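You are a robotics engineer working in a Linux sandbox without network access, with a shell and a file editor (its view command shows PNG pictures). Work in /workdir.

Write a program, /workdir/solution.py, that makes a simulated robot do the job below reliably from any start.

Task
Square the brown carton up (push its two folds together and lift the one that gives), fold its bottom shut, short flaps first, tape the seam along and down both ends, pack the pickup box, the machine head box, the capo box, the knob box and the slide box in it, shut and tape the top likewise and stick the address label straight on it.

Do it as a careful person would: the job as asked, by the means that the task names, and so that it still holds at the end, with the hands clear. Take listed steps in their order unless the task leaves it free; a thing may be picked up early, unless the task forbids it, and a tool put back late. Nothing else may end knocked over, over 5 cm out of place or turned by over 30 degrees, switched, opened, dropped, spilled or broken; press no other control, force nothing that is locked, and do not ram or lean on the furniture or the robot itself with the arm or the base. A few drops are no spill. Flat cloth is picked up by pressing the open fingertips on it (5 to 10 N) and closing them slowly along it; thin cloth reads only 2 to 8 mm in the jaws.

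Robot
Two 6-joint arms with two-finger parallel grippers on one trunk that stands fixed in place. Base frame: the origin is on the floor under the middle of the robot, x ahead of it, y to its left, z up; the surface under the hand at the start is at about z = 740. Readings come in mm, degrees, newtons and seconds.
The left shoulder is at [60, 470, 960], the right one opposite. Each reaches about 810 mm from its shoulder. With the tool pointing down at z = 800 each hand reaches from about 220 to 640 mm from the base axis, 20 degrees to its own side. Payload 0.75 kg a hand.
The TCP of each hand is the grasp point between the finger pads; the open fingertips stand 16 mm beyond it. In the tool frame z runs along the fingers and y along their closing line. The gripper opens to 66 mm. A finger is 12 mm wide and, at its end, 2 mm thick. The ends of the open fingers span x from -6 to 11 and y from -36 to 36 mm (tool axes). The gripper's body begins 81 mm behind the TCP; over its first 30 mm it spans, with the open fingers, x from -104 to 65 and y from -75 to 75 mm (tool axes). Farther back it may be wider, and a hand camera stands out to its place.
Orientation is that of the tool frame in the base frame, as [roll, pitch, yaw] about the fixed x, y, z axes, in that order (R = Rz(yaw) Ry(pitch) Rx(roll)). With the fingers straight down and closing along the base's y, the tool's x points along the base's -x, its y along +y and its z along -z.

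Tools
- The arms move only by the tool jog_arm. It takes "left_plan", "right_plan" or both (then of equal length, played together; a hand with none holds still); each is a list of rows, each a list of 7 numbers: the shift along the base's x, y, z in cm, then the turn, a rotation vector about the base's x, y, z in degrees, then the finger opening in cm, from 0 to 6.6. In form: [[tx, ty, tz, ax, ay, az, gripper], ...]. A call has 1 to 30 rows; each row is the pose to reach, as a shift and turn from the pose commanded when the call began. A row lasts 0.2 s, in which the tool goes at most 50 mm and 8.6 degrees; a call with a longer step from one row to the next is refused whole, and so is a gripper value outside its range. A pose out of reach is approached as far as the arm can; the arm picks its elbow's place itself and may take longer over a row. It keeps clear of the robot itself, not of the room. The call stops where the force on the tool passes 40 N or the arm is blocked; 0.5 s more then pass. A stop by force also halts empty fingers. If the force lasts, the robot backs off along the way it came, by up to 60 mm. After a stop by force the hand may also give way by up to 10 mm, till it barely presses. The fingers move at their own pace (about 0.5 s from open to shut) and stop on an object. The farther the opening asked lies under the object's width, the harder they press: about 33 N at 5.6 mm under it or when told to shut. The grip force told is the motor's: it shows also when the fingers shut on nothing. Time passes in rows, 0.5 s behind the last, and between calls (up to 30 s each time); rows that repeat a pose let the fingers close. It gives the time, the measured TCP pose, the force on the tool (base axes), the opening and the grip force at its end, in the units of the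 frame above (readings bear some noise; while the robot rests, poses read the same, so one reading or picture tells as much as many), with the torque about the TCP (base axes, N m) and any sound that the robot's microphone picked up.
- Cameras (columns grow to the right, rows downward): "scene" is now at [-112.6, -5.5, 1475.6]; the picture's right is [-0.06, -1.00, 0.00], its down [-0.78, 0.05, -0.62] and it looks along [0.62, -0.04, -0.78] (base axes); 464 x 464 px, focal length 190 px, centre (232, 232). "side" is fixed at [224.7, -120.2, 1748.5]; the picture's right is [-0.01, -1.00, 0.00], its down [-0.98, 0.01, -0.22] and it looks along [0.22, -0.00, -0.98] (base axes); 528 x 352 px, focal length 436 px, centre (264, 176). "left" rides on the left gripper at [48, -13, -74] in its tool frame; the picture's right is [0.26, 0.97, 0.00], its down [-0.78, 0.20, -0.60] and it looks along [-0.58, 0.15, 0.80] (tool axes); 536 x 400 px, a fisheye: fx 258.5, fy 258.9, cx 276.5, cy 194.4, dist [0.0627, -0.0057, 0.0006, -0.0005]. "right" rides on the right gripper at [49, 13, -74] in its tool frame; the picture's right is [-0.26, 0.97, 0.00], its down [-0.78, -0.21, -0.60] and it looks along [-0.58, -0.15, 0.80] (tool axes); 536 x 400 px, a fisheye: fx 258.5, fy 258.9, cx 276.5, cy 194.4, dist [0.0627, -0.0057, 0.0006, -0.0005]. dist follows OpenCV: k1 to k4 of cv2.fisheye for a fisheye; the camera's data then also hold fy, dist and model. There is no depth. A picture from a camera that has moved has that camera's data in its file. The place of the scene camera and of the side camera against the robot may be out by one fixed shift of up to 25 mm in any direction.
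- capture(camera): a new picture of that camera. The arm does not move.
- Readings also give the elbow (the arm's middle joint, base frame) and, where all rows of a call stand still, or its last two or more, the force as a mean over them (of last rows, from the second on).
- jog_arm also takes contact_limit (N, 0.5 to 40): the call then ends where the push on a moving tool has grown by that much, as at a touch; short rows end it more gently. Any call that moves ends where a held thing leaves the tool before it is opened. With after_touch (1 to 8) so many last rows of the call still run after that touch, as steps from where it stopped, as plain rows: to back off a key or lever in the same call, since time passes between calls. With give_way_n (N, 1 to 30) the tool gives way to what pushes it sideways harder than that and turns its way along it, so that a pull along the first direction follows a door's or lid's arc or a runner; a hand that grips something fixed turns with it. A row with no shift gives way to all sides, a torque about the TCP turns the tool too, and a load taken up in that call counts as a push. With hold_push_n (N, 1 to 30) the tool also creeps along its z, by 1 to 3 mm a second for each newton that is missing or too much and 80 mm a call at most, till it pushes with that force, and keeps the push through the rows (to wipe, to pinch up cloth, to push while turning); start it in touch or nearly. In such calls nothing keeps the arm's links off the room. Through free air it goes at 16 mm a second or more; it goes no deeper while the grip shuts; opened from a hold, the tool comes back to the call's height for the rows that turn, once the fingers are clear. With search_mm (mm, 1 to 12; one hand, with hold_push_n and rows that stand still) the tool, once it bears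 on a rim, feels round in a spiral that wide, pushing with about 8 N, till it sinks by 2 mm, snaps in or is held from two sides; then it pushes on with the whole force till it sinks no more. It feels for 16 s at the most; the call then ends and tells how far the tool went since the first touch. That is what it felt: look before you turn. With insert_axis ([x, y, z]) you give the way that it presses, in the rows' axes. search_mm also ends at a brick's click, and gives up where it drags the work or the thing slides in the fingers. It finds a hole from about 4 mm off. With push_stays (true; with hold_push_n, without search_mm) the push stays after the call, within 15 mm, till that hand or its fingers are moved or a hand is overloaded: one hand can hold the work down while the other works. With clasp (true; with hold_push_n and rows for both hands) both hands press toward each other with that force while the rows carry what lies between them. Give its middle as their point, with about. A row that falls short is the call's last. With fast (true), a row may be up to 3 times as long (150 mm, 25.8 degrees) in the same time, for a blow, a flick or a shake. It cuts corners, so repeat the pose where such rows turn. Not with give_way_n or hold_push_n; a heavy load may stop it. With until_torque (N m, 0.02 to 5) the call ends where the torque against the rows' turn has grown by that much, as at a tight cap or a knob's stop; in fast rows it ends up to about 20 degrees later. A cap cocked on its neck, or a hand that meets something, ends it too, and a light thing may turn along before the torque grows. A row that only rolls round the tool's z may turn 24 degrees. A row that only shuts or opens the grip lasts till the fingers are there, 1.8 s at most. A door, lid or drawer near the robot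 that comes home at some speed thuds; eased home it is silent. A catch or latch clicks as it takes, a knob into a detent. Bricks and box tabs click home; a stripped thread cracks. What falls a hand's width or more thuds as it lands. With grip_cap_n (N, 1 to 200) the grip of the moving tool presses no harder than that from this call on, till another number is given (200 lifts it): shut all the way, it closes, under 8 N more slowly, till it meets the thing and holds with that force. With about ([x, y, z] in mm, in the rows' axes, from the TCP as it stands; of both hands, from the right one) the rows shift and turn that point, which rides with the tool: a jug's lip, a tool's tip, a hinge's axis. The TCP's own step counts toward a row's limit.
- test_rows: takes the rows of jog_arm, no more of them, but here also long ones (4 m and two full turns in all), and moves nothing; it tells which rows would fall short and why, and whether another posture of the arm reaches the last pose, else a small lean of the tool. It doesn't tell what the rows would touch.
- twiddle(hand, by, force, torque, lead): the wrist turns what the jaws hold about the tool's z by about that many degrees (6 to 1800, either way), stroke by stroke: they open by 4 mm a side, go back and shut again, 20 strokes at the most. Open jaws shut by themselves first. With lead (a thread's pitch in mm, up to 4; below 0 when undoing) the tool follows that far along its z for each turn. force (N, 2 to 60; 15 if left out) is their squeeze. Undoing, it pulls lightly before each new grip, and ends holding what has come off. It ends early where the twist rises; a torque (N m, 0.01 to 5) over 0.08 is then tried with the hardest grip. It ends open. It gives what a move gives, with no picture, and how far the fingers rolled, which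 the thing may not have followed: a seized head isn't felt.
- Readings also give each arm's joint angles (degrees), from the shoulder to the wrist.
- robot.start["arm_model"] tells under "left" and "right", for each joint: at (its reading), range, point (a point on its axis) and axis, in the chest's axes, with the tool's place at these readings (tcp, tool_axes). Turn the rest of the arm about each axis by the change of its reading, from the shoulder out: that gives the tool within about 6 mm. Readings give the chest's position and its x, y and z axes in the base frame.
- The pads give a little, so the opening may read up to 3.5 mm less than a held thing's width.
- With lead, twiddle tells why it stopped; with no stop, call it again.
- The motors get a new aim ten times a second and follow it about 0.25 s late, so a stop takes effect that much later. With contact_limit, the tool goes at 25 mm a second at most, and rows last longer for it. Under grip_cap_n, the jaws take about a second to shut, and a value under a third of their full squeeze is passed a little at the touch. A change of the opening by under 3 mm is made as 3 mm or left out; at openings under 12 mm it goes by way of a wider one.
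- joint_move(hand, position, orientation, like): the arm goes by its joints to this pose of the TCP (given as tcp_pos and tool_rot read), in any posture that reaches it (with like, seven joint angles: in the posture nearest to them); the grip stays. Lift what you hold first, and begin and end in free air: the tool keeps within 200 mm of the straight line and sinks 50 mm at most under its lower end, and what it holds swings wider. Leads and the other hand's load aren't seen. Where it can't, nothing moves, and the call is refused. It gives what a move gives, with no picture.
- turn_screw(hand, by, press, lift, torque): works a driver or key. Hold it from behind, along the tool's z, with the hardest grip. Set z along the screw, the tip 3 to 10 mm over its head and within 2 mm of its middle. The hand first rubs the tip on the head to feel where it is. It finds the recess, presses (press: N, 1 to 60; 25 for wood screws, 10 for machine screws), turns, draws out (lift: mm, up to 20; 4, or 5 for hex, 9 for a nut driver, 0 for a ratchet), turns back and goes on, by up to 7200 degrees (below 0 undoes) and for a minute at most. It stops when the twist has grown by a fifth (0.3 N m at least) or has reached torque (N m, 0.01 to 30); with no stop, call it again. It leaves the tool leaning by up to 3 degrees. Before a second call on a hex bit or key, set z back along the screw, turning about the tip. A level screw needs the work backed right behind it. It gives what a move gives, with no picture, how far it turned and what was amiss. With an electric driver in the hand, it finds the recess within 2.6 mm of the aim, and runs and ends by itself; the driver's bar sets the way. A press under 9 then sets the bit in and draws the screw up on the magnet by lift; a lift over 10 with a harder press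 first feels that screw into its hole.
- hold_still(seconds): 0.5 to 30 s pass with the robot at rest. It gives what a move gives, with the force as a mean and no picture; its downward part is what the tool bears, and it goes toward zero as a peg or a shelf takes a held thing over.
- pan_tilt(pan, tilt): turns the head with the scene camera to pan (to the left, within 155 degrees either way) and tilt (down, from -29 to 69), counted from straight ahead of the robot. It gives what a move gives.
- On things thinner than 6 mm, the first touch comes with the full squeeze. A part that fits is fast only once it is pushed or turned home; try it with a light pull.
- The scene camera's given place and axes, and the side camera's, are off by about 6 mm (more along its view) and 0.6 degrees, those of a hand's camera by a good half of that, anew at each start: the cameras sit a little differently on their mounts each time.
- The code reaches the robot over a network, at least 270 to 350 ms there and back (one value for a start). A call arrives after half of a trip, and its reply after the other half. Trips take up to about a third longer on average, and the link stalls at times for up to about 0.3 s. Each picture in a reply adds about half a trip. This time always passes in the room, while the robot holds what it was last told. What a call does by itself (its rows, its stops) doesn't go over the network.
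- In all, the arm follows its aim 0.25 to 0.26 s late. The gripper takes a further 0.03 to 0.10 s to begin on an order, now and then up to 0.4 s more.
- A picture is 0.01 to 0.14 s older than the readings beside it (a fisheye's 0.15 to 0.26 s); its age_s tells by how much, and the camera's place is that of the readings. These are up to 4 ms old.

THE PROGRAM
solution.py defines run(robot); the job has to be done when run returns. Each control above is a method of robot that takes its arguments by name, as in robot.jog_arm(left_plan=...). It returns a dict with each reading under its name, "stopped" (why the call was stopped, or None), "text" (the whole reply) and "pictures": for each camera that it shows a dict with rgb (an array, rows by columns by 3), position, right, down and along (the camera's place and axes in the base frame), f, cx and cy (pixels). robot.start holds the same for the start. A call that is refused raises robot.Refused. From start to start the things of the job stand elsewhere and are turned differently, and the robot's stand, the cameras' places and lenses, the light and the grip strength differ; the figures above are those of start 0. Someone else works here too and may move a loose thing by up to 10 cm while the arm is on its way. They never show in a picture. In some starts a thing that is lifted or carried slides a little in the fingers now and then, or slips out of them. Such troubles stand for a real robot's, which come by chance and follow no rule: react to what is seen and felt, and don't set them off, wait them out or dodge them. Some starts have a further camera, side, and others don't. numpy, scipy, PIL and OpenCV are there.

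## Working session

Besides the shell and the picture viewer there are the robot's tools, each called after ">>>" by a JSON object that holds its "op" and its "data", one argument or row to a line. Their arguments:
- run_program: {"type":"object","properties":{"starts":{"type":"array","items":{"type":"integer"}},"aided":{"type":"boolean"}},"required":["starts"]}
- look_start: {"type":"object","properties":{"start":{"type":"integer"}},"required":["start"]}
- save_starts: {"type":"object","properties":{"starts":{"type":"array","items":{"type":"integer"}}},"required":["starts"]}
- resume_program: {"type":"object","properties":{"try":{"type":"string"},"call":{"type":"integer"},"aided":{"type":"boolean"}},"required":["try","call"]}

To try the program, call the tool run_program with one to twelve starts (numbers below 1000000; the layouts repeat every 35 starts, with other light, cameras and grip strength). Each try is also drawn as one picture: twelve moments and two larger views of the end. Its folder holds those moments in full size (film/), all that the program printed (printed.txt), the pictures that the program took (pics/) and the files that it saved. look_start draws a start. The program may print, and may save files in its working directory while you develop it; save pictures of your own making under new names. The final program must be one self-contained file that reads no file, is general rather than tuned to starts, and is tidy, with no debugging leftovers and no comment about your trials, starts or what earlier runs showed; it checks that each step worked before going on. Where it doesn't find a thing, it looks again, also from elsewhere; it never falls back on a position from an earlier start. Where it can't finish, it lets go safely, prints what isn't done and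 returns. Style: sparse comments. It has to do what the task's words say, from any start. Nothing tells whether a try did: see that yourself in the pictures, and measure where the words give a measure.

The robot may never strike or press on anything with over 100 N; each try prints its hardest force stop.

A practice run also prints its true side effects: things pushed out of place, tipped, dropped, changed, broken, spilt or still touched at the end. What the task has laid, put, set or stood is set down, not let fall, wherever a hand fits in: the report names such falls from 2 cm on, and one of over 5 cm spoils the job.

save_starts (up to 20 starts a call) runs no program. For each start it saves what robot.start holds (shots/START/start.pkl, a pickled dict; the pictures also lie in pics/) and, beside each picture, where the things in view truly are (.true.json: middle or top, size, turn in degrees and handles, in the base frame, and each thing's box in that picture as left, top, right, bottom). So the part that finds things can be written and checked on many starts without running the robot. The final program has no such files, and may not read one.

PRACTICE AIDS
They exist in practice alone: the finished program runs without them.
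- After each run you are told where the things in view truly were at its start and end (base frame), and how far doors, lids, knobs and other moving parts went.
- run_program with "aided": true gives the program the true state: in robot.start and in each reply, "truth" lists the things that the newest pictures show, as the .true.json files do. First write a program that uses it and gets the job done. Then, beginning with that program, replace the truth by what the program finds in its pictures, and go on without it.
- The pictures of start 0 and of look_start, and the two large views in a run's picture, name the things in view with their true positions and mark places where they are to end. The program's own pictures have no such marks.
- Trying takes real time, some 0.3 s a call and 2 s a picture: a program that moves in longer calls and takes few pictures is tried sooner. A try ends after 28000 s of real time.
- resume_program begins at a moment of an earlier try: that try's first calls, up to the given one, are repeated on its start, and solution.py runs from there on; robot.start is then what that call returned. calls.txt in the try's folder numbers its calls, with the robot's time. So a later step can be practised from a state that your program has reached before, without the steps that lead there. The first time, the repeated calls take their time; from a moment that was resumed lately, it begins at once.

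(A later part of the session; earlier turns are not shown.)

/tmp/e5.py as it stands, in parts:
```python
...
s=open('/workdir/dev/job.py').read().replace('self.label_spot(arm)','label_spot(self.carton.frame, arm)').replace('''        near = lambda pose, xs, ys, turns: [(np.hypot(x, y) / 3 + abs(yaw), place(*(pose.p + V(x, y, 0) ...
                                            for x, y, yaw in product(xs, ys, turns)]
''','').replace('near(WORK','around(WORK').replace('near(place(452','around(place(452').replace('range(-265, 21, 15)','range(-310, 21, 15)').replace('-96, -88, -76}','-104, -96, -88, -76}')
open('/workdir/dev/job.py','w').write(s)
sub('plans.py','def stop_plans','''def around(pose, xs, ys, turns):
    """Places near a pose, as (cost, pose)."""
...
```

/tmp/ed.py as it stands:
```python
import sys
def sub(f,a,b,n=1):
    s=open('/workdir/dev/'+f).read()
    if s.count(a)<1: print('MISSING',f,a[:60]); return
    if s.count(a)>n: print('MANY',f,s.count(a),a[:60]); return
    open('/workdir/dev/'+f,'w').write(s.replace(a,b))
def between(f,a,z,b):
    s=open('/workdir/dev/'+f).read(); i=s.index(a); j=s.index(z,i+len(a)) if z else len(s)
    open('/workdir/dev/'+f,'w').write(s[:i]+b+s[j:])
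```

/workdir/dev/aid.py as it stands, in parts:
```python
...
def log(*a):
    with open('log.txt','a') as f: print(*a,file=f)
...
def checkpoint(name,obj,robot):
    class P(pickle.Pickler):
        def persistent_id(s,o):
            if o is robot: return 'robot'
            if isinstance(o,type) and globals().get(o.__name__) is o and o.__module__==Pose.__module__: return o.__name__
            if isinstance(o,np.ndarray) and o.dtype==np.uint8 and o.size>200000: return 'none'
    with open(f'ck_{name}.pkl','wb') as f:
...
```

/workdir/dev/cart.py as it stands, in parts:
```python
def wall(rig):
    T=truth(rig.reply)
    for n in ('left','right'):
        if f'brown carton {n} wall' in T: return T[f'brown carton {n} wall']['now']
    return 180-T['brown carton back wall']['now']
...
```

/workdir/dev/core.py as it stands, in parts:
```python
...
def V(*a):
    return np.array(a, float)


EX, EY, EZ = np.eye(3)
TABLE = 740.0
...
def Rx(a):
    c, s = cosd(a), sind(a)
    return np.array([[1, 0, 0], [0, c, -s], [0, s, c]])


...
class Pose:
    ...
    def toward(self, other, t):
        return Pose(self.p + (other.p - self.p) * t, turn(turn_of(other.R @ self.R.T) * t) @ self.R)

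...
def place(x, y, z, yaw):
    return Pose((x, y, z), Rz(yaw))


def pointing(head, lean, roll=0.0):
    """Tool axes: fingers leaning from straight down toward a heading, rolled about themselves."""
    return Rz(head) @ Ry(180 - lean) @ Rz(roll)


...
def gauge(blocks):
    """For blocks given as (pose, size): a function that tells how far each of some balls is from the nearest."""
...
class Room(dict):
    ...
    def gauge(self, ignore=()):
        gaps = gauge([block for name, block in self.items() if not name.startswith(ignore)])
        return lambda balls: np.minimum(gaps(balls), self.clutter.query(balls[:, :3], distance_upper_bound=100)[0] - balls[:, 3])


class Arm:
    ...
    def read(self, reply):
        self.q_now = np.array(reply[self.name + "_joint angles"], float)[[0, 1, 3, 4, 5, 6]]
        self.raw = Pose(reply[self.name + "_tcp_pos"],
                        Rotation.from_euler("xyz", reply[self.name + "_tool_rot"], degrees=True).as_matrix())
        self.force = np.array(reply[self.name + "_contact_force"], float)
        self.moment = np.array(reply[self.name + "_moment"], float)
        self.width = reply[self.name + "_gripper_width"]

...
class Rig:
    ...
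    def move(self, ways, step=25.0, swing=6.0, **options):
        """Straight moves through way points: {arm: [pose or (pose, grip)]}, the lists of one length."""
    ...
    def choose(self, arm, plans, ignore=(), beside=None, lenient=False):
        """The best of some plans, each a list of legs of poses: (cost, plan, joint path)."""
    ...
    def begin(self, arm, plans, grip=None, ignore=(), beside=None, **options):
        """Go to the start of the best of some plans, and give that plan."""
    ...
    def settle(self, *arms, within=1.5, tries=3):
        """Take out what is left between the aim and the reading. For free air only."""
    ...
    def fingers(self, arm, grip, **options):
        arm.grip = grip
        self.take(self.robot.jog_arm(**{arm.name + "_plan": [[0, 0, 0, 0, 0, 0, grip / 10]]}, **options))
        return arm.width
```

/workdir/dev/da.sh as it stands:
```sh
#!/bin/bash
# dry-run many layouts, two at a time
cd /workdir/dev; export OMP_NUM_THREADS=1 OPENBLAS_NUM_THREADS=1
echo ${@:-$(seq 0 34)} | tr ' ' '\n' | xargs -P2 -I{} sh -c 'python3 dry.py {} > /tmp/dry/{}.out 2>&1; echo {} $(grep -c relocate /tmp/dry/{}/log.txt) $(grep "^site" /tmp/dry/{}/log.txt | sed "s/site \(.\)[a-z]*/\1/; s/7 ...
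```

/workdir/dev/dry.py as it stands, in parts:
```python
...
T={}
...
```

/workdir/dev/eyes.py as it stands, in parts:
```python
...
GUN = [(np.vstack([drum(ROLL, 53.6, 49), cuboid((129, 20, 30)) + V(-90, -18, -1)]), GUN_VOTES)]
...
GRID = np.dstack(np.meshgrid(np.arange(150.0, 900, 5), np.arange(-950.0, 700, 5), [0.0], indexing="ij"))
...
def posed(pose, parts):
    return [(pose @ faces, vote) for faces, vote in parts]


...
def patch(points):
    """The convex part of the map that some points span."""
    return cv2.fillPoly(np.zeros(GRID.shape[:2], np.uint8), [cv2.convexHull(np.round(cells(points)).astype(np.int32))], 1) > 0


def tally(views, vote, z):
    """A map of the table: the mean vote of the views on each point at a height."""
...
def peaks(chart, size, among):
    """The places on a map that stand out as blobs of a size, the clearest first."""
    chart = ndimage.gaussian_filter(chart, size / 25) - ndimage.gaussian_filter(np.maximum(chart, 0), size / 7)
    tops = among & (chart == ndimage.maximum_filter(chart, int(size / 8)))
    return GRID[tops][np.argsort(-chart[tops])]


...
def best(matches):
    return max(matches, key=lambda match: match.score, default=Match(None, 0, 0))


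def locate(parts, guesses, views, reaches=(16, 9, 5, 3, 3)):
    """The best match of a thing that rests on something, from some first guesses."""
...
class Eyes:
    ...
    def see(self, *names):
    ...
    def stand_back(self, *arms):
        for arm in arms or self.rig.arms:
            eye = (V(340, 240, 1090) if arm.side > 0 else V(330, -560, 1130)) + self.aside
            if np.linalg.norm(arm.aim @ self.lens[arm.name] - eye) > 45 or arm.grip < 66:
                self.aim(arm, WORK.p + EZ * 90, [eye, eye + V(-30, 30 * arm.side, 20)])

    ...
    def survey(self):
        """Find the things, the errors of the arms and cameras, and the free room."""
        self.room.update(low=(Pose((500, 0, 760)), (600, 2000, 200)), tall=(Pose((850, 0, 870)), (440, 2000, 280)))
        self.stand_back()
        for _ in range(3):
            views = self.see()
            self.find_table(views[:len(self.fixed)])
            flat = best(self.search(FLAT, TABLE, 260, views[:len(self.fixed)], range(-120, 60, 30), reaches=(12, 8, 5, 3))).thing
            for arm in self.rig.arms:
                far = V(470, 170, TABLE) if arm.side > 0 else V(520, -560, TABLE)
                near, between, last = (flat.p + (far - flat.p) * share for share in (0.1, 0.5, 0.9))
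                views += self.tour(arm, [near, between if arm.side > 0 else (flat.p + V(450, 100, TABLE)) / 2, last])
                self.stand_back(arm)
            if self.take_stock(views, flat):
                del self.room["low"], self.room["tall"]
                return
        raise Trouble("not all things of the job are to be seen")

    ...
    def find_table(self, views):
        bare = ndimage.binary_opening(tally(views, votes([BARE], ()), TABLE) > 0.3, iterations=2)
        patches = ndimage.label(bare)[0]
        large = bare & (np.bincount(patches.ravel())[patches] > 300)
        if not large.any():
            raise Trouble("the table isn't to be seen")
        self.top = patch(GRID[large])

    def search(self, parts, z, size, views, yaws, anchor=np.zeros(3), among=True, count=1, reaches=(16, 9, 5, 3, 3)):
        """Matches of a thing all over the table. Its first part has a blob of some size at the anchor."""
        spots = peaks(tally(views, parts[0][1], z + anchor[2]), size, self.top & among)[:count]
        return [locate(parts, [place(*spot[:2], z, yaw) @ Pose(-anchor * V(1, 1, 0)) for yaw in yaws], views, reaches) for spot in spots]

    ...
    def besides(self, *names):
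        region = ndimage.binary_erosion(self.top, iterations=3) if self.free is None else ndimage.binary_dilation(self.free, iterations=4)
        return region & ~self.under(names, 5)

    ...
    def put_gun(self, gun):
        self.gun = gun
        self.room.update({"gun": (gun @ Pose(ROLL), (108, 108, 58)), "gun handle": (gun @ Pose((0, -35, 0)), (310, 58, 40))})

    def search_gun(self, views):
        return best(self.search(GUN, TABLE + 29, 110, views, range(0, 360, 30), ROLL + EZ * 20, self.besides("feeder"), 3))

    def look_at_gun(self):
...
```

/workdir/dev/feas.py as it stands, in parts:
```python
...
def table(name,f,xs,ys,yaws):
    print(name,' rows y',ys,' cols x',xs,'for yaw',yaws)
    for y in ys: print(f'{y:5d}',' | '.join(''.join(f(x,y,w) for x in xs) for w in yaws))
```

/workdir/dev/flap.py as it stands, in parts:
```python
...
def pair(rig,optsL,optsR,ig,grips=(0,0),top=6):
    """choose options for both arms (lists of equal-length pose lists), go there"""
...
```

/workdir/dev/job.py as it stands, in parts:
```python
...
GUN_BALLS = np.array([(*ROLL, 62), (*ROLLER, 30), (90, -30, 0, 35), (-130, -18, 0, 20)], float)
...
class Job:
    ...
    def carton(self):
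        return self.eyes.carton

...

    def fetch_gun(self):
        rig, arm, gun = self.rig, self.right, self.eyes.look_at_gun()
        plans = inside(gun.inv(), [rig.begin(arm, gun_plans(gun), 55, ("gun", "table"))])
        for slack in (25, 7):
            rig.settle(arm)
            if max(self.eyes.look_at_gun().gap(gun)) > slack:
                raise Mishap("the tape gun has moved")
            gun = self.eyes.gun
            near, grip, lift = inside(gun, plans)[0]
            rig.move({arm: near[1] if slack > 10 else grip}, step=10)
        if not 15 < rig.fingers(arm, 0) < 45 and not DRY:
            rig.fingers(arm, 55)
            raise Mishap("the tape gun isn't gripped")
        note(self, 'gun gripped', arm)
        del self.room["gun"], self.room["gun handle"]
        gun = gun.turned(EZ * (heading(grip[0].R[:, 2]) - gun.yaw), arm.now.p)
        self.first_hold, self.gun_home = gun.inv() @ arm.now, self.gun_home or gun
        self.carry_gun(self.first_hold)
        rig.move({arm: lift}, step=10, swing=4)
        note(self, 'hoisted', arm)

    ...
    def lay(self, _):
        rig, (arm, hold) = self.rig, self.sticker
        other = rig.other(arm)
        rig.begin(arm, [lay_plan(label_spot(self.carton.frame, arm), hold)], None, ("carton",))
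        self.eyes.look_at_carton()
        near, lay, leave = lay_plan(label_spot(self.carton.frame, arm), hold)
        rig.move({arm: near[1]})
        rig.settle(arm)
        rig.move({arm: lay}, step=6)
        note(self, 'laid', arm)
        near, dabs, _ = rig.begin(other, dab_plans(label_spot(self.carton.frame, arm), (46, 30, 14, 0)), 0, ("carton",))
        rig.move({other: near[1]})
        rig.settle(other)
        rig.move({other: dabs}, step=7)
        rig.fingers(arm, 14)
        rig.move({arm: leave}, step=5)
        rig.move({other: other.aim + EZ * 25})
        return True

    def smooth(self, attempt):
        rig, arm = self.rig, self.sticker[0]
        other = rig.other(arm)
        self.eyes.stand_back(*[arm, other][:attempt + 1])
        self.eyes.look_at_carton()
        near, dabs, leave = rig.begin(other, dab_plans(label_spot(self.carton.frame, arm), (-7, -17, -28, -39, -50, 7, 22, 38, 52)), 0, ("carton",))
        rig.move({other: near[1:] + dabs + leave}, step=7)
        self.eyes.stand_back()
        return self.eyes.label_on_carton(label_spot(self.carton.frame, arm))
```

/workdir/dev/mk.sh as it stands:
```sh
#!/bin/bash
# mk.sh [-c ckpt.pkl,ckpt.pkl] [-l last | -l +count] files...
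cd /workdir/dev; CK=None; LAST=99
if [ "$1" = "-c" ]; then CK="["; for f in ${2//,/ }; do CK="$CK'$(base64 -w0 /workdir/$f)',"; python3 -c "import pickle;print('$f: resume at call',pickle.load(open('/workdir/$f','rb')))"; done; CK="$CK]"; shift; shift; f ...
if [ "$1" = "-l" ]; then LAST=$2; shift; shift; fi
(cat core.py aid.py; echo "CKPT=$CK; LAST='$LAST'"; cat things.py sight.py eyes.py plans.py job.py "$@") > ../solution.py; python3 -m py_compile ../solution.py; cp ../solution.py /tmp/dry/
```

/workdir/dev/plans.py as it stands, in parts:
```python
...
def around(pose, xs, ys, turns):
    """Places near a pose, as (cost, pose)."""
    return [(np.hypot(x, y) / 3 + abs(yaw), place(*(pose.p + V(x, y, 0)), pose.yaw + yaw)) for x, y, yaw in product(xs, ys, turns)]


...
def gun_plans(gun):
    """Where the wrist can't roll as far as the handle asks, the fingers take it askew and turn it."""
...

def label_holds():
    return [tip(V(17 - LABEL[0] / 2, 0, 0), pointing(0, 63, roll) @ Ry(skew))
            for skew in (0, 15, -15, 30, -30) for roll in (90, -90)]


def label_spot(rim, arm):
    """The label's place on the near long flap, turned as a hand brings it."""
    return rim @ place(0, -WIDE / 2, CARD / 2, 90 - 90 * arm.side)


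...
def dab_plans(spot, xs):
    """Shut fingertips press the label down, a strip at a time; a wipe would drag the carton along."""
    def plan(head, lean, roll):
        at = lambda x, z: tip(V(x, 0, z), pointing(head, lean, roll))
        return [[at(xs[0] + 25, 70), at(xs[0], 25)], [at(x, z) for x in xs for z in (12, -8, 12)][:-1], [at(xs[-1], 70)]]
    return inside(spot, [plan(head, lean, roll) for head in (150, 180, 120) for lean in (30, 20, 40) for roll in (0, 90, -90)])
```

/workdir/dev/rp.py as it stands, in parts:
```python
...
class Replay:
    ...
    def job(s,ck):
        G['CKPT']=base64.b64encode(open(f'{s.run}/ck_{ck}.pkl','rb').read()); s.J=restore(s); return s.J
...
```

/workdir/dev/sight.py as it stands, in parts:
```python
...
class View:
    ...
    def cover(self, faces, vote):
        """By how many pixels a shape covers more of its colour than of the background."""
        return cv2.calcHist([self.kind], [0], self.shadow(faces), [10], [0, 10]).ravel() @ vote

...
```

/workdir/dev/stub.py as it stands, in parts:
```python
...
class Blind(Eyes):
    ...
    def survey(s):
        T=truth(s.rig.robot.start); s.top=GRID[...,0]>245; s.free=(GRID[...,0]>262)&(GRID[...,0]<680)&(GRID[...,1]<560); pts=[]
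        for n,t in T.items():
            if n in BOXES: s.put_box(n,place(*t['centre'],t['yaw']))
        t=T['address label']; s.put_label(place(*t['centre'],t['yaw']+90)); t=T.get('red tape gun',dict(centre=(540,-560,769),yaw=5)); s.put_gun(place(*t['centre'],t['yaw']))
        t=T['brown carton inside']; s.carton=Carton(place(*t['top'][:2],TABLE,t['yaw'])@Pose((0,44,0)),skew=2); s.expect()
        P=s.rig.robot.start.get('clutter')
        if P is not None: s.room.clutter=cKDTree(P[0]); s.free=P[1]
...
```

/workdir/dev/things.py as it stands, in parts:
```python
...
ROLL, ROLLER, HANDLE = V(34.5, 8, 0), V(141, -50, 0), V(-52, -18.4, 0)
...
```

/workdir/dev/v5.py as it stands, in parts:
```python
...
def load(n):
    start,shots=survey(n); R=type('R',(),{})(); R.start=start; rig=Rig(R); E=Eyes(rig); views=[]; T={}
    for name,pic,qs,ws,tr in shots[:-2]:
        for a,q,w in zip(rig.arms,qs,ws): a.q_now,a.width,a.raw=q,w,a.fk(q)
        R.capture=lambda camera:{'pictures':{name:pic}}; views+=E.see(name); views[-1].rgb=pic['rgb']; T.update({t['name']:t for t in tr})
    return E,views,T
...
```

```bash
cd /workdir/dev; bash mk.sh stub.py; cat > /tmp/w.py <<'E'
exec(open('/workdir/dev/rp.py').read())
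import glob
for r in sorted(glob.glob('/workdir/runs/09[6-9]_*')):
    if not os.path.exists(r+'/ck_1.pkl'): continue
    R=Replay(os.path.basename(r)); J=R.job(1); t=J.eyes.top
    ends=[GRID[i,:,1][t[i]].min() if t[i].any() else 0 for i in [int((x-150)/5) for x in (300,400,500,600,700,800)]]
    print(os.path.basename(r),ends,np.round(J.eyes.gun.p),round(J.eyes.gun.yaw))
E
python3 /tmp/w.py 2>&1 | tail -40
```

```text
097_start11 [np.float64(-885.0), np.float64(-890.0), np.float64(-885.0), np.float64(-885.0), np.float64(-885.0), np.float64(-880.0)] [ 517. -543.  769.] 21
097_start16 [np.float64(-930.0), np.float64(-935.0), np.float64(-935.0), np.float64(-935.0), np.float64(-940.0), np.float64(-940.0)] [ 424. -657.  769.] -5
097_start18 [np.float64(-940.0), np.float64(-940.0), np.float64(-935.0), np.float64(-935.0), np.float64(-930.0), np.float64(-930.0)] [ 468. -577.  769.] -8
097_start19 [np.float64(-835.0), np.float64(-835.0), np.float64(-835.0), np.float64(-835.0), np.float64(-830.0), np.float64(-830.0)] [ 585. -542.  769.] 6
097_start21 [np.float64(-780.0), np.float64(-780.0), np.float64(-780.0), np.float64(-775.0), np.float64(-775.0), np.float64(-775.0)] [ 439. -514.  769.] 11
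097_start23 [np.float64(-830.0), np.float64(-830.0), np.float64(-830.0), np.float64(-830.0), np.float64(-830.0), np.float64(-825.0)] [ 441. -560.  769.] -6
097_start25 [np.float64(-890.0), np.float64(-890.0), np.float64(-890.0), np.float64(-890.0), np.float64(-885.0), np.float64(-885.0)] [ 447. -611.  769.] 7
097_start30 [np.float64(-925.0), np.float64(-925.0), np.float64(-925.0), np.float64(-925.0), np.float64(-920.0), np.float64(-920.0)] [ 547. -627.  769.] 10
098_start16 [np.float64(-930.0), np.float64(-935.0), np.float64(-935.0), np.float64(-935.0), np.float64(-935.0), np.float64(-935.0)] [ 424. -657.  769.] -5
098_start18 [np.float64(-940.0), np.float64(-940.0), np.float64(-935.0), np.float64(-935.0), np.float64(-930.0), np.float64(-925.0)] [ 467. -577.  769.] -8
098_start27 [np.float64(-830.0), np.float64(-830.0), np.float64(-830.0), np.float64(-830.0), np.float64(-825.0), np.float64(-825.0)] [ 456. -548.  769.] 11
098_start28 [np.float64(-830.0), np.float64(-830.0), np.float64(-830.0), np.float64(-830.0), np.float64(-830.0), np.float64(-830.0)] [ 490. -581.  769.] 12
098_start30 [np.float64(-925.0), np.float64(-925.0), np.float64(-925.0), np.float64(-920.0), np.float64(-920.0), np.float64(-920.0)] [ 546. -626.  769.] 10
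098_start31 [np.float64(-950.0), np.float64(-950.0), np.float64(-950.0), np.float64(-950.0), np.float64(-950.0), np.float64(-950.0)] [ 427. -683.  769.] 6
098_start32 [np.float64(-830.0), np.float64(-835.0), np.float64(-835.0), np.float64(-830.0), np.float64(-830.0), np.float64(-825.0)] [ 514. -579.  769.] -5
098_start33 [np.float64(-785.0), np.float64(-785.0), np.float64(-785.0), np.float64(-780.0), np.float64(-780.0), np.float64(-780.0)] [ 489. -398.  769.] -90
099_start11 [np.float64(-885.0), np.float64(-885.0), np.float64(-885.0), np.float64(-885.0), np.float64(-885.0), np.float64(-880.0)] [ 516. -544.  769.] 21
099_start21 [np.float64(-775.0), np.float64(-775.0), np.float64(-775.0), np.float64(-775.0), np.float64(-775.0), np.float64(-775.0)] [ 439. -515.  769.] 11
099_start28 [np.float64(-830.0), np.float64(-830.0), np.float64(-830.0), np.float64(-830.0), np.float64(-830.0), np.float64(-830.0)] [ 490. -582.  769.] 12
099_start30 [np.float64(-925.0), np.float64(-925.0), np.float64(-925.0), np.float64(-920.0), np.float64(-920.0), np.float64(-920.0)] [ 547. -626.  769.] 10
099_start31 [np.float64(-950.0), np.float64(-950.0), np.float64(-950.0), np.float64(-950.0), np.float64(-950.0), np.float64(-950.0)] [ 427. -683.  769.] 6
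099_start32 [np.float64(-830.0), np.float64(-830.0), np.float64(-830.0), np.float64(-825.0), np.float64(-825.0), np.float64(-825.0)] [ 514. -579.  769.] -5
099_start33 [np.float64(-780.0), np.float64(-780.0), np.float64(-780.0), np.float64(-780.0), np.float64(-780.0), np.float64(-780.0)] [ 489. -399.  769.] -88
099_start34 [np.float64(-885.0), np.float64(-885.0), np.float64(-885.0), np.float64(-885.0), np.float64(-885.0), np.float64(-885.0)] [ 399. -602.  769.] 11
```

```bash
cd /workdir/dev; head -12 ../runs/099_start33/log.txt | cut -c1-200; grep -n "stock\|CHECKPOINT 1" ../runs/099_start33/log.txt | head; cat > /tmp/w.py <<'E'
exec(open('/workdir/dev/rp.py').read())
R=Replay('099_start33'); J=R.job(1); E=J.eyes
n1=pickle.load(open(R.run+'/ck_1.pkl','rb'))
ns=[n for n in sorted(R.L) if n<=n1]; print(ns)
views=R.views(*ns); print(R.T['red tape gun'])
E.free=None
spots=peaks(tally(views,GUN[0][1],TABLE+29+20),110,E.top&E.besides('feeder'))[:3]; print(spots)
for spot in spots:
    gs=[place(*spot[:2],TABLE+29,yaw)@Pose(-(ROLL+EZ*20)*V(1,1,0)) for yaw in range(0,360,30)]
    for g in gs:
        m=locate(GUN,[g],views,(16,9,5,3))
        print(round(g.yaw),round(sum(v.cover(*p) for v in views for p in posed(g,GUN))),np.round(m.thing.p),round(m.thing.yaw),round(m.met),round(m.missed))
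    break
E
python3 /tmp/w.py 2>&1 | tail -40
```

```text
===== 0 find the things t 0.0 call 0
begin aim left 2.0 [0] 20 [ 31.5  -1.   99.8  39.6  64.3 -67.5]
begin aim right 2.6 [0] 20 [ -23.1   -8.7   99.7   32.   102.7 -103.9]
begin aim left 1.6 [0] 20 [ 31.5  -1.   99.8  39.6  64.3 -67.5]
begin aim right 1.6 [0] 20 [ -23.1   -8.7   99.7   32.   102.7 -103.9]
begin aim left 1.2 [0] 20 [ 23.4  -5.2 104.3  41.4  69.8 -80.8]
begin aim right 1.5 [0] 20 [ -33.5   -4.5   94.2   30.4  108.3 -111.7]
begin aim left 2.2 [0] 20 [  23.1   -5.3  104.6 -138.6  -68.6   99. ]
begin aim right 1.7 [6] 20 [-50.3 -17.3 116.4  47.2  97.2 145.8]
stock 0.95 [(178, 56), (139, 14), (295, 75), (379, 0), (434, 3), (329, 0), (351, 14)]
CHECKPOINT 1 150
===== 1 make room t 394.6 call 150
10:stock 0.95 [(178, 56), (139, 14), (295, 75), (379, 0), (434, 3), (329, 0), (351, 14)]
11:CHECKPOINT 1 150
[3, 4, 5, 6, 8, 10, 12, 14, 16, 18, 21, 25, 27, 30, 32, 35, 37, 39, 41, 44, 46, 48, 50, 51, 52, 53, 55, 57, 59, 62, 64, 67, 69, 71, 73, 76, 79, 83, 85, 89, 91, 93, 97, 99, 101, 102, 103, 104, 106, 108, 110, 113, 115, 117, 120, 122, 125, 128, 130, 132, 134, 136, 138, 140, 145, 149]
{'name': 'red tape gun', 'centre': [465.0, -451.0, 769.0], 'size': [307.0, 125.0, 58.0], 'yaw': 14.0, 'tilt': 0, 'foot_top_z': [740.0, 798.0], 'handles': [[379.0, -491.0, 769.0]]}
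[[ 500. -430.    0.]
 [ 470.  195.    0.]
 [ 365. -475.    0.]]
0 88950 [ 467. -449.  769.] 15 1690 96
30 102177 [ 467. -449.  769.] 15 1694 96
60 79829 [ 466. -449.  769.] 15 1693 95
90 79107 [ 502. -468.  769.] 84 513 981
120 77274 [ 532. -443.  769.] 150 689 686
150 112030 [ 532. -442.  769.] 153 669 690
180 98544 [ 532. -440.  769.] 155 676 729
-150 93766 [ 530. -419.  769.] -170 577 822
-120 118364 [ 508. -399.  769.] -120 589 246
-90 121055 [ 489. -398.  769.] -89 594 154
-60 112808 [ 473. -408.  769.] -58 567 414
-30 63003 [ 466. -449.  769.] 15 1683 98
```

```bash
cd /workdir/runs; grep -n "left the tool" 09[0-9]_*/log.txt | grep STOP | cut -c1-200 | head -40; ls -d 09[0-9]_* | wc -l; grep -n "see gun\|hoisted\|gun gripped\|STOP\|MISH" 099_start21/log.txt | cut -c1-220 | head -30
```

```text
097_start11/log.txt:135:STOP stopped in row 4 (right hand): the held thing left the tool; the commanded pose is now the measured one []
097_start16/log.txt:151:STOP stopped in row 4 (right hand): the held thing left the tool; the commanded pose is now the measured one []
097_start16/log.txt:470:STOP stopped in row 27 (left hand): the held thing left the tool; the commanded pose is now the measured one []
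097_start18/log.txt:27:STOP stopped in row 5 (left hand): the held thing left the tool; the commanded pose is now the measured one []
097_start18/log.txt:322:STOP stopped in row 3 (right hand): the held thing left the tool; the commanded pose is now the measured one []
097_start18/log.txt:377:STOP stopped in row 5 (right hand): the held thing left the tool; the commanded pose is now the measured one []
097_start19/log.txt:42:STOP stopped in row 5 (left hand): the held thing left the tool; the commanded pose is now the measured one []
097_start19/log.txt:133:STOP stopped in row 4 (right hand): the held thing left the tool; the commanded pose is now the measured one []
097_start21/log.txt:283:STOP stopped in row 4 (right hand): the held thing left the tool; the commanded pose is now the measured one []
097_start23/log.txt:146:STOP stopped in row 4 (right hand): the held thing left the tool; the commanded pose is now the measured one []
097_start25/log.txt:164:STOP stopped in row 4 (right hand): the held thing left the tool; the commanded pose is now the measured one []
097_start25/log.txt:190:STOP stopped in row 4 (right hand): the held thing left the tool; the commanded pose is now the measured one []
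097_start30/log.txt:170:STOP stopped in row 5 (right hand): the held thing left the tool; the commanded pose is now the measured one []
098_start16/log.txt:149:STOP stopped in row 5 (right hand): the held thing left the tool; the commanded pose is now the measured one []
098_start18/log.txt:45:STOP stopped in row 5 (left hand): the held thing left the tool; the commanded pose is now the measured one []
098_start18/log.txt:276:STOP stopped in row 5 (right hand): the held thing left the tool; the commanded pose is now the measured one []
098_start18/log.txt:655:STOP stopped in row 5 (right hand): the held thing left the tool; the commanded pose is now the measured one []
098_start27/log.txt:42:STOP stopped in row 5 (left hand): the held thing left the tool; the commanded pose is now the measured one []
098_start27/log.txt:163:STOP stopped in row 4 (right hand): the held thing left the tool; the commanded pose is now the measured one []
098_start27/log.txt:412:STOP stopped in row 5 (left hand): the held thing left the tool; the commanded pose is now the measured one []
098_start28/log.txt:127:STOP stopped in row 4 (right hand): the held thing left the tool; the commanded pose is now the measured one []
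098_start28/log.txt:159:STOP stopped in row 3 (right hand): the held thing left the tool; the commanded pose is now the measured one []
098_start28/log.txt:179:STOP stopped in row 4 (right hand): the held thing left the tool; the commanded pose is now the measured one []
098_start31/log.txt:363:STOP stopped in row 4 (right hand): the held thing left the tool; the commanded pose is now the measured one []
098_start32/log.txt:230:STOP stopped in row 4 (right hand): the held thing left the tool; the commanded pose is now the measured one []
099_start11/log.txt:171:STOP stopped in row 4 (right hand): the held thing left the tool; the commanded pose is now the measured one []
099_start11/log.txt:240:STOP stopped in row 16 (right hand): the held thing left the tool; the commanded pose is now the measured one []
099_start21/log.txt:82:STOP stopped in row 5 (left hand): the held thing left the tool; the commanded pose is now the measured one []
099_start21/log.txt:215:STOP stopped in row 4 (right hand): the held thing left the tool; the commanded pose is now the measured one []
099_start21/log.txt:281:STOP stopped in row 30 (right hand): the held thing left the tool; the commanded pose is now the measured one []
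099_start28/log.txt:125:STOP stopped in row 4 (right hand): the held thing left the tool; the commanded pose is now the measured one []
099_start28/log.txt:153:STOP stopped in row 30 (right hand): the held thing left the tool; the commanded pose is now the measured one []
099_start30/log.txt:245:STOP stopped in row 14 (right hand): the held thing left the tool; the commanded pose is now the measured one []
099_start30/log.txt:418:STOP stopped in row 5 (left hand): the held thing left the tool; the commanded pose is now the measured one []
099_start31/log.txt:164:STOP stopped in row 4 (right hand): the held thing left the tool; the commanded pose is now the measured one []
099_start33/log.txt:187:STOP stopped in row 6 (right hand): the held thing left the tool; the commanded pose is now the measured one []
099_start34/log.txt:171:STOP stopped in row 1 (right hand): the held thing left the tool; the commanded pose is now the measured one []
31
82:STOP stopped in row 5 (left hand): the held thing left the tool; the commanded pose is now the measured one []
84:MISHAP the capo box has slipped out
180:STOP stopped in row 5 (right hand): the force on the tool passed its limit at 40 N (the readings are from after the stop); the commanded pose is now the measured one []
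181:MISHAP stopped in row 5 (right hand): the force on the tool passed its limit at 40 N (the readings are from after the stop); the commanded pose is now the measured one
215:STOP stopped in row 4 (right hand): the held thing left the tool; the commanded pose is now the measured one []
276:  see gun #433 71/1 [ 438.7 -514.2  769. ] 11 err[10.7  4.8  0. ] 0.1 
278:  see gun #438 104/3 [ 438.7 -514.9  769. ] 11 err[10.7  4.1  0. ] 0.4 
279:  see gun #442 95/3 [ 439.1 -515.3  769. ] 11 err[11.1  3.7  0. ] 0.4 
280:gun gripped #444 r e[ 0.3 -1.2 -0.6] F[-2.8 -2.4  3.4] w22  | C[309, -235, 871] yaw-54 tilt90 bbf=45.5 ftf=1.4 lbf=88.8 lw=87.6 rbf=88.7 rtf=0.1 
281:STOP stopped in row 30 (right hand): the held thing left the tool; the commanded pose is now the measured one []
282:MISHAP stopped in row 30 (right hand): the held thing left the tool; the commanded pose is now the measured one
285:  see gun #451 54/5 [ 413.9 -630.1  769. ] 54 err[10.9  5.9  0. ] 0.4 
289:STOP stopped in row 12 (right hand): the arm was blocked (forearm on something outside); the commanded pose is now the measured one []
292:STOP stopped in row 2 (right hand): the arm was blocked (forearm on something outside); the commanded pose is now the measured one []
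294:STOP stopped in row 2 (right hand): the arm was blocked (forearm on something outside); the commanded pose is now the measured one []
296:MISHAP the right arm doesn't get where it is sent
297:STOP stopped in row 4 (right hand): the arm was blocked (forearm on something outside); the commanded pose is now the measured one []
298:  see gun #458 100/5 [ 413. -631.  769.] 54 err[10.  5.  0.] 0.1 
300:STOP stopped in row 2 (right hand): the arm was blocked (forearm on something outside); the commanded pose is now the measured one []
302:STOP stopped in row 2 (right hand): the arm was blocked (forearm on something outside); the commanded pose is now the measured one []
305:STOP stopped in row 2 (right hand): the arm was blocked (hand on something outside); the commanded pose is now the measured one []
307:MISHAP the right arm doesn't get where it is sent
308:STOP stopped in row 3 (right hand): the arm was blocked (forearm on something outside); the commanded pose is now the measured one []
309:  see gun #465 118/5 [ 413.4 -631.3  769. ] 54 err[10.4  4.7  0. ] 0.3 
311:STOP stopped in row 2 (right hand): the arm was blocked (forearm on something outside); the commanded pose is now the measured one []
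313:STOP stopped in row 2 (right hand): the arm was blocked (forearm on something outside); the commanded pose is now the measured one []
315:STOP stopped in row 2 (right hand): the arm was blocked (forearm on something outside); the commanded pose is now the measured one []
317:MISHAP the right arm doesn't get where it is sent
318:STOP stopped in row 4 (right hand): the arm was blocked (forearm on something outside); the commanded pose is now the measured one []
319:MISHAP the tape doesn't take
```

```bash
cd /workdir/runs; for r in 099_start11 099_start34; do echo == $r; grep -n -B4 -A4 "STOP.*force\|no free way" $r/log.txt | /tmp/f 230 | head -70; done
```

```text
== 099_start11
23-TEXT 71 left_mean force: [0.03, 0.18, 0.02]
24-TEXT 71 right_mean force: [-3.3, -2.68, 2.01]
25-gripped slide box #71 r e[0.9 2.7 1.9] F[-0.2 -1. 1.1] w31 | C[397, -192, 742] yaw-68 lw=2 
26-begin set_down right 8.7 [0] 1 [ 71.6 58.8 45.8 164.2 -38. -164. ]
27:CARRY the right arm finds no free way 31.0
28-begin set_down right 0.3 [0] 1 [ 39.4 49.4 64.4 138.8 -38.7 -123.2]
30-over #83 r e[ 1. -1.6 -5. ] F[ 1.6 -3.6 0.9] w31 | C[397, -192, 742] yaw-68 lw=2 
31-down #84 r e[1.7 1.1 1.6] F[ 0.7 -6.6 4.1] w31 | C[397, -192, 742] yaw-68 lw=2 
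--
42-gripped slide box #106 r e[-1.6 -0.1 -2.5] F[ 2. -5.1 1.7] w31 | C[397, -192, 742] yaw-68 lw=2 
43-begin set_down right 9.3 [0] 1 [ 68.3 57.9 47.7 -12.5 33.3 10.8]
44:CARRY the right arm finds no free way 31.0
45-begin set_down right 0.3 [0] 1 [ 39.4 49.6 64.1 138.7 -39. -122.9]
47-over #117 r e[-0.7 -0.4 -0.6] F[ 2.6 -4.7 1.1] w31 | C[397, -192, 742] yaw-68 lw=2 
48-down #118 r e[-1.6 0.1 2.3] F[ 2.1 -4.3 4.3] w31 | C[397, -192, 742] yaw-68 lw=2 
--
628-laid #1061 l e[0.4 0.5 1.8] F[2.2 0.9 3. ] w0 | C[438, -127, 792] yaw-54 tilt90 btf=90.1 ftf=90.2 ltf=89.9 lw=87.6 rtf=89.9 
629-begin lay right 0.7 [0] 27 [ 18.5 5.9 114.8 30.3 57.3 -99.3]
630-TEXT 1065 stops so far: 1, the hardest at 44 N
631-TEXT 1065 stopped in row 1 (right hand): the force on the tool passed its limit at 44 N (the readings are from after the stop); the commanded pose is now the measured one
632:STOP stopped in row 1 (right hand): the force on the tool passed its limit at 44 N (the readings are from after the stop); the commanded pose is now the measured one []
633-MISHAP stopped in row 1 (right hand): the force on the tool passed its limit at 44 N (the readings are from after the stop); the commanded pose is now the measured one
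634-begin lay left 4.0 [0] 1 [ 70.3 42. 65.2 -51.7 21.9 -23.8]
635-RESYNC left True [ 2.3 -2.3 14.4]
== 099_start34
164-begin approach left 2.4 [3] 9 [ 69.6 21.7 118.2 -135.5 29.5 150.1]
165-firm #325 r e[-4.9 5.6 17.2] F[ 3.9 -6.9 31.5] w48 | C[366, -211, 742] yaw-102 lw=90.7 
166-TEXT 327 stops so far: 1, the hardest at 42 N
167-TEXT 327 stopped in row 2 (right hand): the force on the tool passed its limit at 42 N (the readings are from after the stop); the commanded pose is now the measured one
168:STOP stopped in row 2 (right hand): the force on the tool passed its limit at 42 N (the readings are from after the stop); the commanded pose is now the measured one []
169-MISHAP stopped in row 2 (right hand): the force on the tool passed its limit at 42 N (the readings are from after the stop); the commanded pose is now the measured one
170-TEXT 328 stopped in row 1 (right hand): the held thing left the tool; the commanded pose is now the measured one
171-STOP stopped in row 1 (right hand): the held thing left the tool; the commanded pose is now the measured one []
--
505-begin pick right 8.1 [0] 1 [ 64.6 46.3 57.9 1. 74.7 -24.1]
506:STOP stopped in row 19 (right hand): the force on the tool passed its limit at 46 N (the readings are from after the stop); the commanded pose is now the measured one []
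507-TRAVEL MISS right stopped in row 19 (right hand): the force on the tool passed its limit at 46 N (the readings are from after the stop); the commanded pose is now the measured one [-78.9 -23. 113.9 53.2 23.9 134.7] [ 64.6 
508-RESYNC right True [-3.9 -0. -1.3]
```

```bash
cd /workdir/runs; sed -n 494,512p 099_start34/log.txt | /tmp/f 260; sed -n 620,645p 099_start11/log.txt | /tmp/f 260; grep -n -A1 "gun gripped" 09[0-9]*/log.txt | grep -c "gun gripped";  grep -n -A1 "gun gripped" 09[0-9]*/log.txt | grep STOP | cut -c1-120; sed -n 1,3p 099_start34/calls.txt; sed -n 1060,1068p 099_start11/calls.txt | cut -c1-400
```

```text
gripped capo box #772 l e[-0.8 -0.6 -1.9] F[2.3 1.1 6.3] w41 | C[442, -123, 792] yaw-52 tilt90 btf=-21.1 lw=87.6 
begin set_down left 3.8 [0] 1 [ 59.2 33.4 86.5 9.5 48.8 144.2]
over #785 l e[-0.8 -0.7 0.8] F[ 5.4 -0.6 -2.4] w41 | C[442, -123, 792] yaw-52 tilt90 bbf=90 fbf=90.1 ftf=-12 lbf=89.8.4 lw=87.6 
down #786 l e[-2.8 -0.5 1. ] F[-2.7 1.6 4.8] w41 | C[442, -123, 792] yaw-52 tilt90 bbf=90 fbf=90.1 ftf=-12 lbf=89.8.4 lw=87.6 
begin pick right 8.1 [0] 1 [ 64.6 46.3 57.9 1. 74.7 -24.1]
STOP stopped in row 19 (right hand): the force on the tool passed its limit at 46 N (the readings are from after the stop); the commanded pose is now the measured one []
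TRAVEL MISS right stopped in row 19 (right hand): the force on the tool passed its limit at 46 N (the readings are from after the stop); the commanded pose is now the measured one [-78.9 -23. 113.9 53.2 23.9 134.7] [ 64.6 46.3 57.9 1. 74.7 -24.1]
RESYNC right True [-3.9 -0. -1.3]
gripped capo box #814 r e[ 0.4 -2.1 -0.9] F[ 3.5 -4.8 3.8] w41 | C[442, -123, 792] yaw-52 tilt90 bbf=90 fbf=90.1 ftf=-12 lbf=89.8.4 lw=87.6 
begin set_down right 2.1 [0] 1 [ 48.2 15.9 86.4 1. 76.6 100.4]
begin peel left 0.0 [0] 1 [ 56.7 36.1 96.2 -72.9 63.1 37.4]
 see label #1054 2/47 [581.2 167. 815. ] 15 err[ 123.2 31. -106. ] -1.8 0
begin lay left 5.4 [0] 1 [ 70.1 40.5 67.9 -53.3 20.3 -22.5]
 see carton #1059 115/39 [ 376.4 -178.4 842.6] -53 S skew 87(87.6) flaps [90. 85. 84. 90.]([89.9, 89.9, 90.1, 90.2])
laid #1061 l e[0.4 0.5 1.8] F[2.2 0.9 3. ] w0 | C[438, -127, 792] yaw-54 tilt90 btf=90.1 ftf=90.2 ltf=89.9 lw=87.6 rtf=89.9 
begin lay right 0.7 [0] 27 [ 18.5 5.9 114.8 30.3 57.3 -99.3]
TEXT 1065 stops so far: 1, the hardest at 44 N
TEXT 1065 stopped in row 1 (right hand): the force on the tool passed its limit at 44 N (the readings are from after the stop); the commanded pose is now the measured one
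STOP stopped in row 1 (right hand): the force on the tool passed its limit at 44 N (the readings are from after the stop); the commanded pose is now the measured one []
MISHAP stopped in row 1 (right hand): the force on the tool passed its limit at 44 N (the readings are from after the stop); the commanded pose is now the measured one
begin lay left 4.0 [0] 1 [ 70.3 42. 65.2 -51.7 21.9 -23.8]
RESYNC left True [ 2.3 -2.3 14.4]
 see carton #1073 61/36 [ 345. -133.3 842.6] -54 S skew 87(87.6) flaps [90. 82. 77. 84.]([89.8, 89.8, 90.1, 90.1]) err[-3.1 7.7] 0.3
laid #1075 l e[0.8 0.7 1.8] F[ 2.4 -0.3 2.9] w0 | C[411, -89, 792] yaw-54 tilt90 btf=90.1 ftf=90.1 ltf=89.8 lw=87.6 rbf=89.7 rtf=89.8 
begin lay right 0.1 [0] 27 [ 27.7 3.3 118.2 31.1 51.7 -91.4]
RESYNC right True [2. 1.1 5.8]
 see carton #1089 97/9 [ 345.7 -132.7 842.6] -54 S skew 87(87.6) flaps [90. 86. 80. 87.]([89.9, 89.9, 90.2, 90.1]) err[-1.4 5.2] -0.1
46
099_start11/log.txt-240-STOP stopped in row 16 (right hand): the held thing left the tool; the commanded pose is now the
099_start21/log.txt-281-STOP stopped in row 30 (right hand): the held thing left the tool; the commanded pose is now the
1 4.1 s jog_arm
2 8.3 s jog_arm
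3 8.6 s capture
1060 1923.8 s jog_arm
1061 1927.6 s jog_arm
1062 1930.3 s jog_arm
1063 1931.8 s jog_arm
1064 1938.7 s jog_arm
1065 1940.1 s jog_arm
1066 1942.8 s jog_arm
1067 1945.4 s jog_arm
1068 1947.3 s jog_arm
```

```bash
cd /workdir/dev; for f in job plans core eyes; do cp $f.py /tmp/${f}099.py; done; cat > /tmp/e.py <<'E'
exec(open('/tmp/ed.py').read())
sub('eyes.py','''        self.top = patch(GRID[large])
''','''        self.top = patch(GRID[large])
        # The table's right end stands against a wall.
        self.room["wall"] = (Pose((300, min(GRID[large][:, 1].min(), -720) - 110, 1000)), (2000, 200, 1000))
''')
sub('eyes.py','''        return best(self.search(GUN, TABLE + 29, 110, views, range(0, 360, 30), ROLL + EZ * 20, self.besides("feeder"), 3))
''','''        among = self.besides("feeder")
        return best(match for yaw in range(0, 360, 30) for match in self.search(GUN, TABLE + 29, 110, views, [yaw], ROLL + EZ * 20, among, 2))
''')
sub('eyes.py','''        self.stand_back()
        for _ in range(3):
            views = self.see()
            self.find_table(views[:len(self.fixed)])
''','''        self.find_table(self.see(*self.fixed))
        self.stand_back()
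        for _ in range(3):
            views = self.see()
            self.find_table(views[:len(self.fixed)])
''') if False else None
sub('plans.py','''def label_holds():''','''def slide_plans(gun, goal):
    """Fingers take the gun's handle from above and slide it over the table."""
    def plan(hold):
        return [[gun @ hold + EZ * z for z in (110, 50)], [gun @ hold + EZ * 2],
                [gun.toward(goal, t) @ hold + EZ * 2 for t in (0.25, 0.5, 0.75, 1)], [goal @ hold + EZ * 70]]
    return [plan(Pose(HANDLE - EX * back, Rx(tilt) @ pointing(0, lean, roll))) for tilt in (0, 20, -20)
            for back, lean in ((0, 25), (10, 0), (50, 0), (60, -25), (0, 45), (70, -45)) for roll in (180, 0)]


def label_holds():''')
sub('job.py','''    def fetch_gun(self):
        rig, arm, gun = self.rig, self.right, self.eyes.look_at_gun()
''','''    def can_hoist(self, gun, limit):
        return self.rig.choose(self.right, gun_plans(gun), ("gun", "table"), lenient=True)[0] < limit

    def slide_gun(self, gun):
        """Bring the gun to where the hand can take it up."""
        rig, arm, ignore = self.rig, self.right, ("gun", "table")
        home, gaps = self.gun_home or place(*gun.p, 10), self.room.gauge(ignore)
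        for _, goal in sorted(around(home, (0, 40, -40), (0, -40, 40), (0, -15)), key=lambda pair: pair[0]):
            if gaps(np.column_stack([goal @ GUN_BALLS[:, :3], GUN_BALLS[:, 3]])).min() > 0 and self.can_hoist(goal, 40):
                break
        else:
            goal = home
        # The wrist may not turn as far as is needed in one go.
        for part in (1, 0.6, 0.3):
            plans = slide_plans(gun, gun.toward(goal, part))
            if rig.choose(arm, plans, ignore)[1]:
                break
        near, grip, slide, leave = rig.begin(arm, plans, 55, ignore)
        rig.settle(arm)
        rig.move({arm: near[1:] + grip}, step=10)
        rig.fingers(arm, 0)
        try:
            rig.move({arm: slide}, step=8, swing=4)
        finally:
            rig.fingers(arm, 55)
        self.eyes.put_gun(gun.toward(goal, part))
        rig.move({arm: leave})
        self.eyes.stand_back(arm)

    def fetch_gun(self):
        rig, arm, gun = self.rig, self.right, self.eyes.look_at_gun()
        for _ in range(4):
            if self.can_hoist(gun, 80):
                break
            log('SLIDE GUN', gun.p, gun.yaw)
            self.slide_gun(gun)
            gun = self.eyes.look_at_gun()
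''')
sub('job.py','''        rig.settle(other)
        rig.move({other: dabs}, step=7)
''','''        rig.settle(other)
        with suppress(Mishap):
            rig.move({other: dabs}, step=7)
''')
sub('job.py','''        near, dabs, leave = rig.begin(other, dab_plans(label_spot(self.carton.frame, arm), (-7, -17, -28, -39, -50, 7, 22, 38, 52)), 0, ("carton",))
''','''        spot = label_spot(self.carton.frame, arm) + EZ * 2 * attempt
        near, dabs, leave = rig.begin(other, dab_plans(spot, (-7, -17, -28, -39, -50, 7, 22, 38, 52)), 0, ("carton",))
''')
sub('aid.py','''s.put_gun(place(*t['centre'],t['yaw']))
''','''s.put_gun(place(*t['centre'],t['yaw'])); s.room['wall']=(Pose((300,min(t['centre'][1]-245,-760)-110,1000)),(2000,200,1000))
''')
sub('aid.py',"    return o\ndef cal20","    if 'wall' not in o.room and o.eyes.top is not None: o.room['wall']=(Pose((300,min(GRID[o.eyes.top][:,1].min(),-720)-110,1000)),(2000,200,1000))\n    return o\ndef cal20")
E
python3 /tmp/e.py; bash mk.sh stub.py; cat > /tmp/w.py <<'E'
exec(open('/workdir/dev/rp.py').read())
import time
R=Replay('099_start33'); J=R.job(1); E=J.eyes
views=R.views(*[n for n in sorted(R.L) if n<=49]); E.free=None
t=time.time(); m=E.search_gun(views); print(time.time()-t,m.thing.p,m.thing.yaw,m.met,m.missed)
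R=Replay('099_start21'); J=R.job(5); rig=J.rig
home=J.eyes.gun
print('home',rig.choose(J.right,gun_plans(home),("gun","table"),lenient=True)[0])
J.gun_home=home
for g in [place(413,-631,769,54),place(413,-600,769,35),place(413,-600,769,90),place(450,-560,769,-60),place(430,-560,769,-110),place(430,-560,769,170),place(430,-560,769,130),place(330,-560,769,0),place(600,-600,769,0),place(430,-680,769,0)]:
    t=time.time(); c=rig.choose(J.right,gun_plans(g),("gun","table"),lenient=True)[0]
    print(g.p,round(g.yaw),round(c,1),[round(rig.choose(J.right,slide_plans(g,g.toward(home,p)),("gun","table"))[0],1) for p in (1,.6,.3)],round(time.time()-t,1))
E
python3 /tmp/w.py 2>&1 | tail -40
```

```text
MISSING aid.py s.put_gun(place(*t['centre'],t['yaw']))

4.114558935165405 [ 466.6 -449.2  769. ] 14.596071883791556 599.6301927168474 36.59736250394907
home 9.589784745829453
[ 413. -631.  769.] 54 inf [np.float64(1.0), np.float64(1.0), np.float64(1.0)] 1.4
[ 413. -600.  769.] 35 6.7 [np.float64(1.1), np.float64(1.2), np.float64(1.0)] 0.3
[ 413. -600.  769.] 90 inf [np.float64(1.0), np.float64(1.0), np.float64(1.0)] 1.3
[ 450. -560.  769.] -60 7.2 [np.float64(2.9), np.float64(2.9), np.float64(1.0)] 0.4
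[ 430. -560.  769.] -110 7.8 [np.float64(3.8), np.float64(1.0), np.float64(1.0)] 0.5
[ 430. -560.  769.] 170 13.2 [np.float64(1.9), np.float64(1.7), np.float64(1.7)] 0.3
[ 430. -560.  769.] 130 9.5 [np.float64(2.5), np.float64(2.2), np.float64(2.2)] 0.3
[ 330. -560.  769.] 0 inf [np.float64(1.6), np.float64(1.6), np.float64(1.6)] 1.1
[ 600. -600.  769.] 0 27.6 [np.float64(1.7), np.float64(1.7), np.float64(1.5)] 0.9
[ 430. -680.  769.] 0 33.7 [np.float64(5.1), np.float64(5.1), np.float64(5.1)] 1.5
```

```bash
cd /workdir/dev; cat > /tmp/e.py <<'E'
exec(open('/tmp/ed.py').read())
s=open('/workdir/dev/aid.py').read()
i=s.index("t=T.get('red tape gun'"); print(s[i:i+200])
sub('aid.py',"        t=T['brown carton inside']; s.carton=","        s.room['wall']=(Pose((300,min(t['centre'][1]-245,-760)-110,1000)),(2000,200,1000))\n        t=T['brown carton inside']; s.carton=")
E
python3 /tmp/e.py; bash mk.sh stub.py; cat dry.py | head -30; (time bash da.sh) 2>&1 | cut -c1-220 | sort -n
```

```text
# dry run of solution.py against a kinematic mock: dry.py [start] 
import sys,os,pickle,json,runpy,numpy as np
from scipy.spatial.transform import Rotation
n=int(sys.argv[1]) if len(sys.argv)>1 else 20
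D=f'/tmp/dry/{n}'; os.makedirs(D,exist_ok=True); os.chdir(D)
if os.path.exists('log.txt'): os.remove('log.txt')
M=runpy.run_path('/tmp/dry/solution.py'); G=M['run'].__globals__
G['DRY']=True
start=pickle.load(open(f'/workdir/shots/{n}/start.pkl','rb'))
T={}
for c in start['pictures']:
    for t in json.load(open(f'/workdir/shots/{n}/pics/000_{c}.true.json'))['things']: T[t['name']]=t
g=pickle.load(open('/workdir/dev/guns.pkl','rb'))[n]; T['red tape gun']=dict(name='red tape gun',centre=g[0],yaw=g[1])
start['truth']=list(T.values())
class Refused(Exception): pass
class Mock:
    Refused=Refused
    def __init__(s):
        s.start=start; s.last=dict(start); s.arms={h:G['Arm'](h,start) for h in ('left','right')}
        if G.get('CKPT'):
            o=G['restore'](G['Counted'](s)); rig=getattr(o,'rig',o); s.arms={a.name:a for a in rig.arms}; s.last=dict(rig.reply); s.start=s.last
        for a in s.arms.values(): a.cargo=np.zeros((0,4)); a.offset=np.zeros(6); a.shift=np.zeros(3)
    def out(s):
        r=dict(s.last); r['stopped']=None; r['text']=''; r['pictures']={}; return r
    def set(s,a,pose,near):
        q=a.ik(pose,near)
        if q is None: q=near
        a.way=np.clip(a.way+(q-a.__dict__.get('qc',q))/0.15,-1,1); a.qc=q
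        a.sent=pose; a.q=q; q=q-a.lead(q,a.way); p=a.fk(q)
        s.last[a.name+'_joint angles']=np.insert(q,2,0).tolist(); s.last[a.name+'_tcp_pos']=p.p.tolist(); s.last[a.name+'_tool_rot']=Rotation.from_matrix(p.R).as_euler('xyz',degrees=True).tolist()
Still running in the background as job /tmp/bash_jobs.1000/0161ab622e04 (pid 24489).Traceback (most recent call last):
  File "/tmp/e.py", line 3, in <module>
    i=s.index("t=T.get('red tape gun'"); print(s[i:i+200])
ValueError: substring not found
```

```bash
kill -- -$(cat /tmp/bash_jobs.1000/0161ab622e04/pid); cd /workdir/dev; grep -n "put_gun" aid.py | cut -c1-400; cat /tmp/bash_jobs.1000/0161ab622e04/stdout | tail -5 | cut -c1-200
```

```text
        q=a.ik(pose,near)
        if q is None: q=near
        a.way=np.clip(a.way+(q-a.__dict__.get('qc',q))/0.15,-1,1); a.qc=q
        a.sent=pose; a.q=q; q=q-a.lead(q,a.way); p=a.fk(q)
        s.last[a.name+'_joint angles']=np.insert(q,2,0).tolist(); s.last[a.name+'_tcp_pos']=p.p.tolist(); s.last[a.name+'_tool_rot']=Rotation.from_matrix(p.R).as_euler('xyz',degrees=True).tolist()
```

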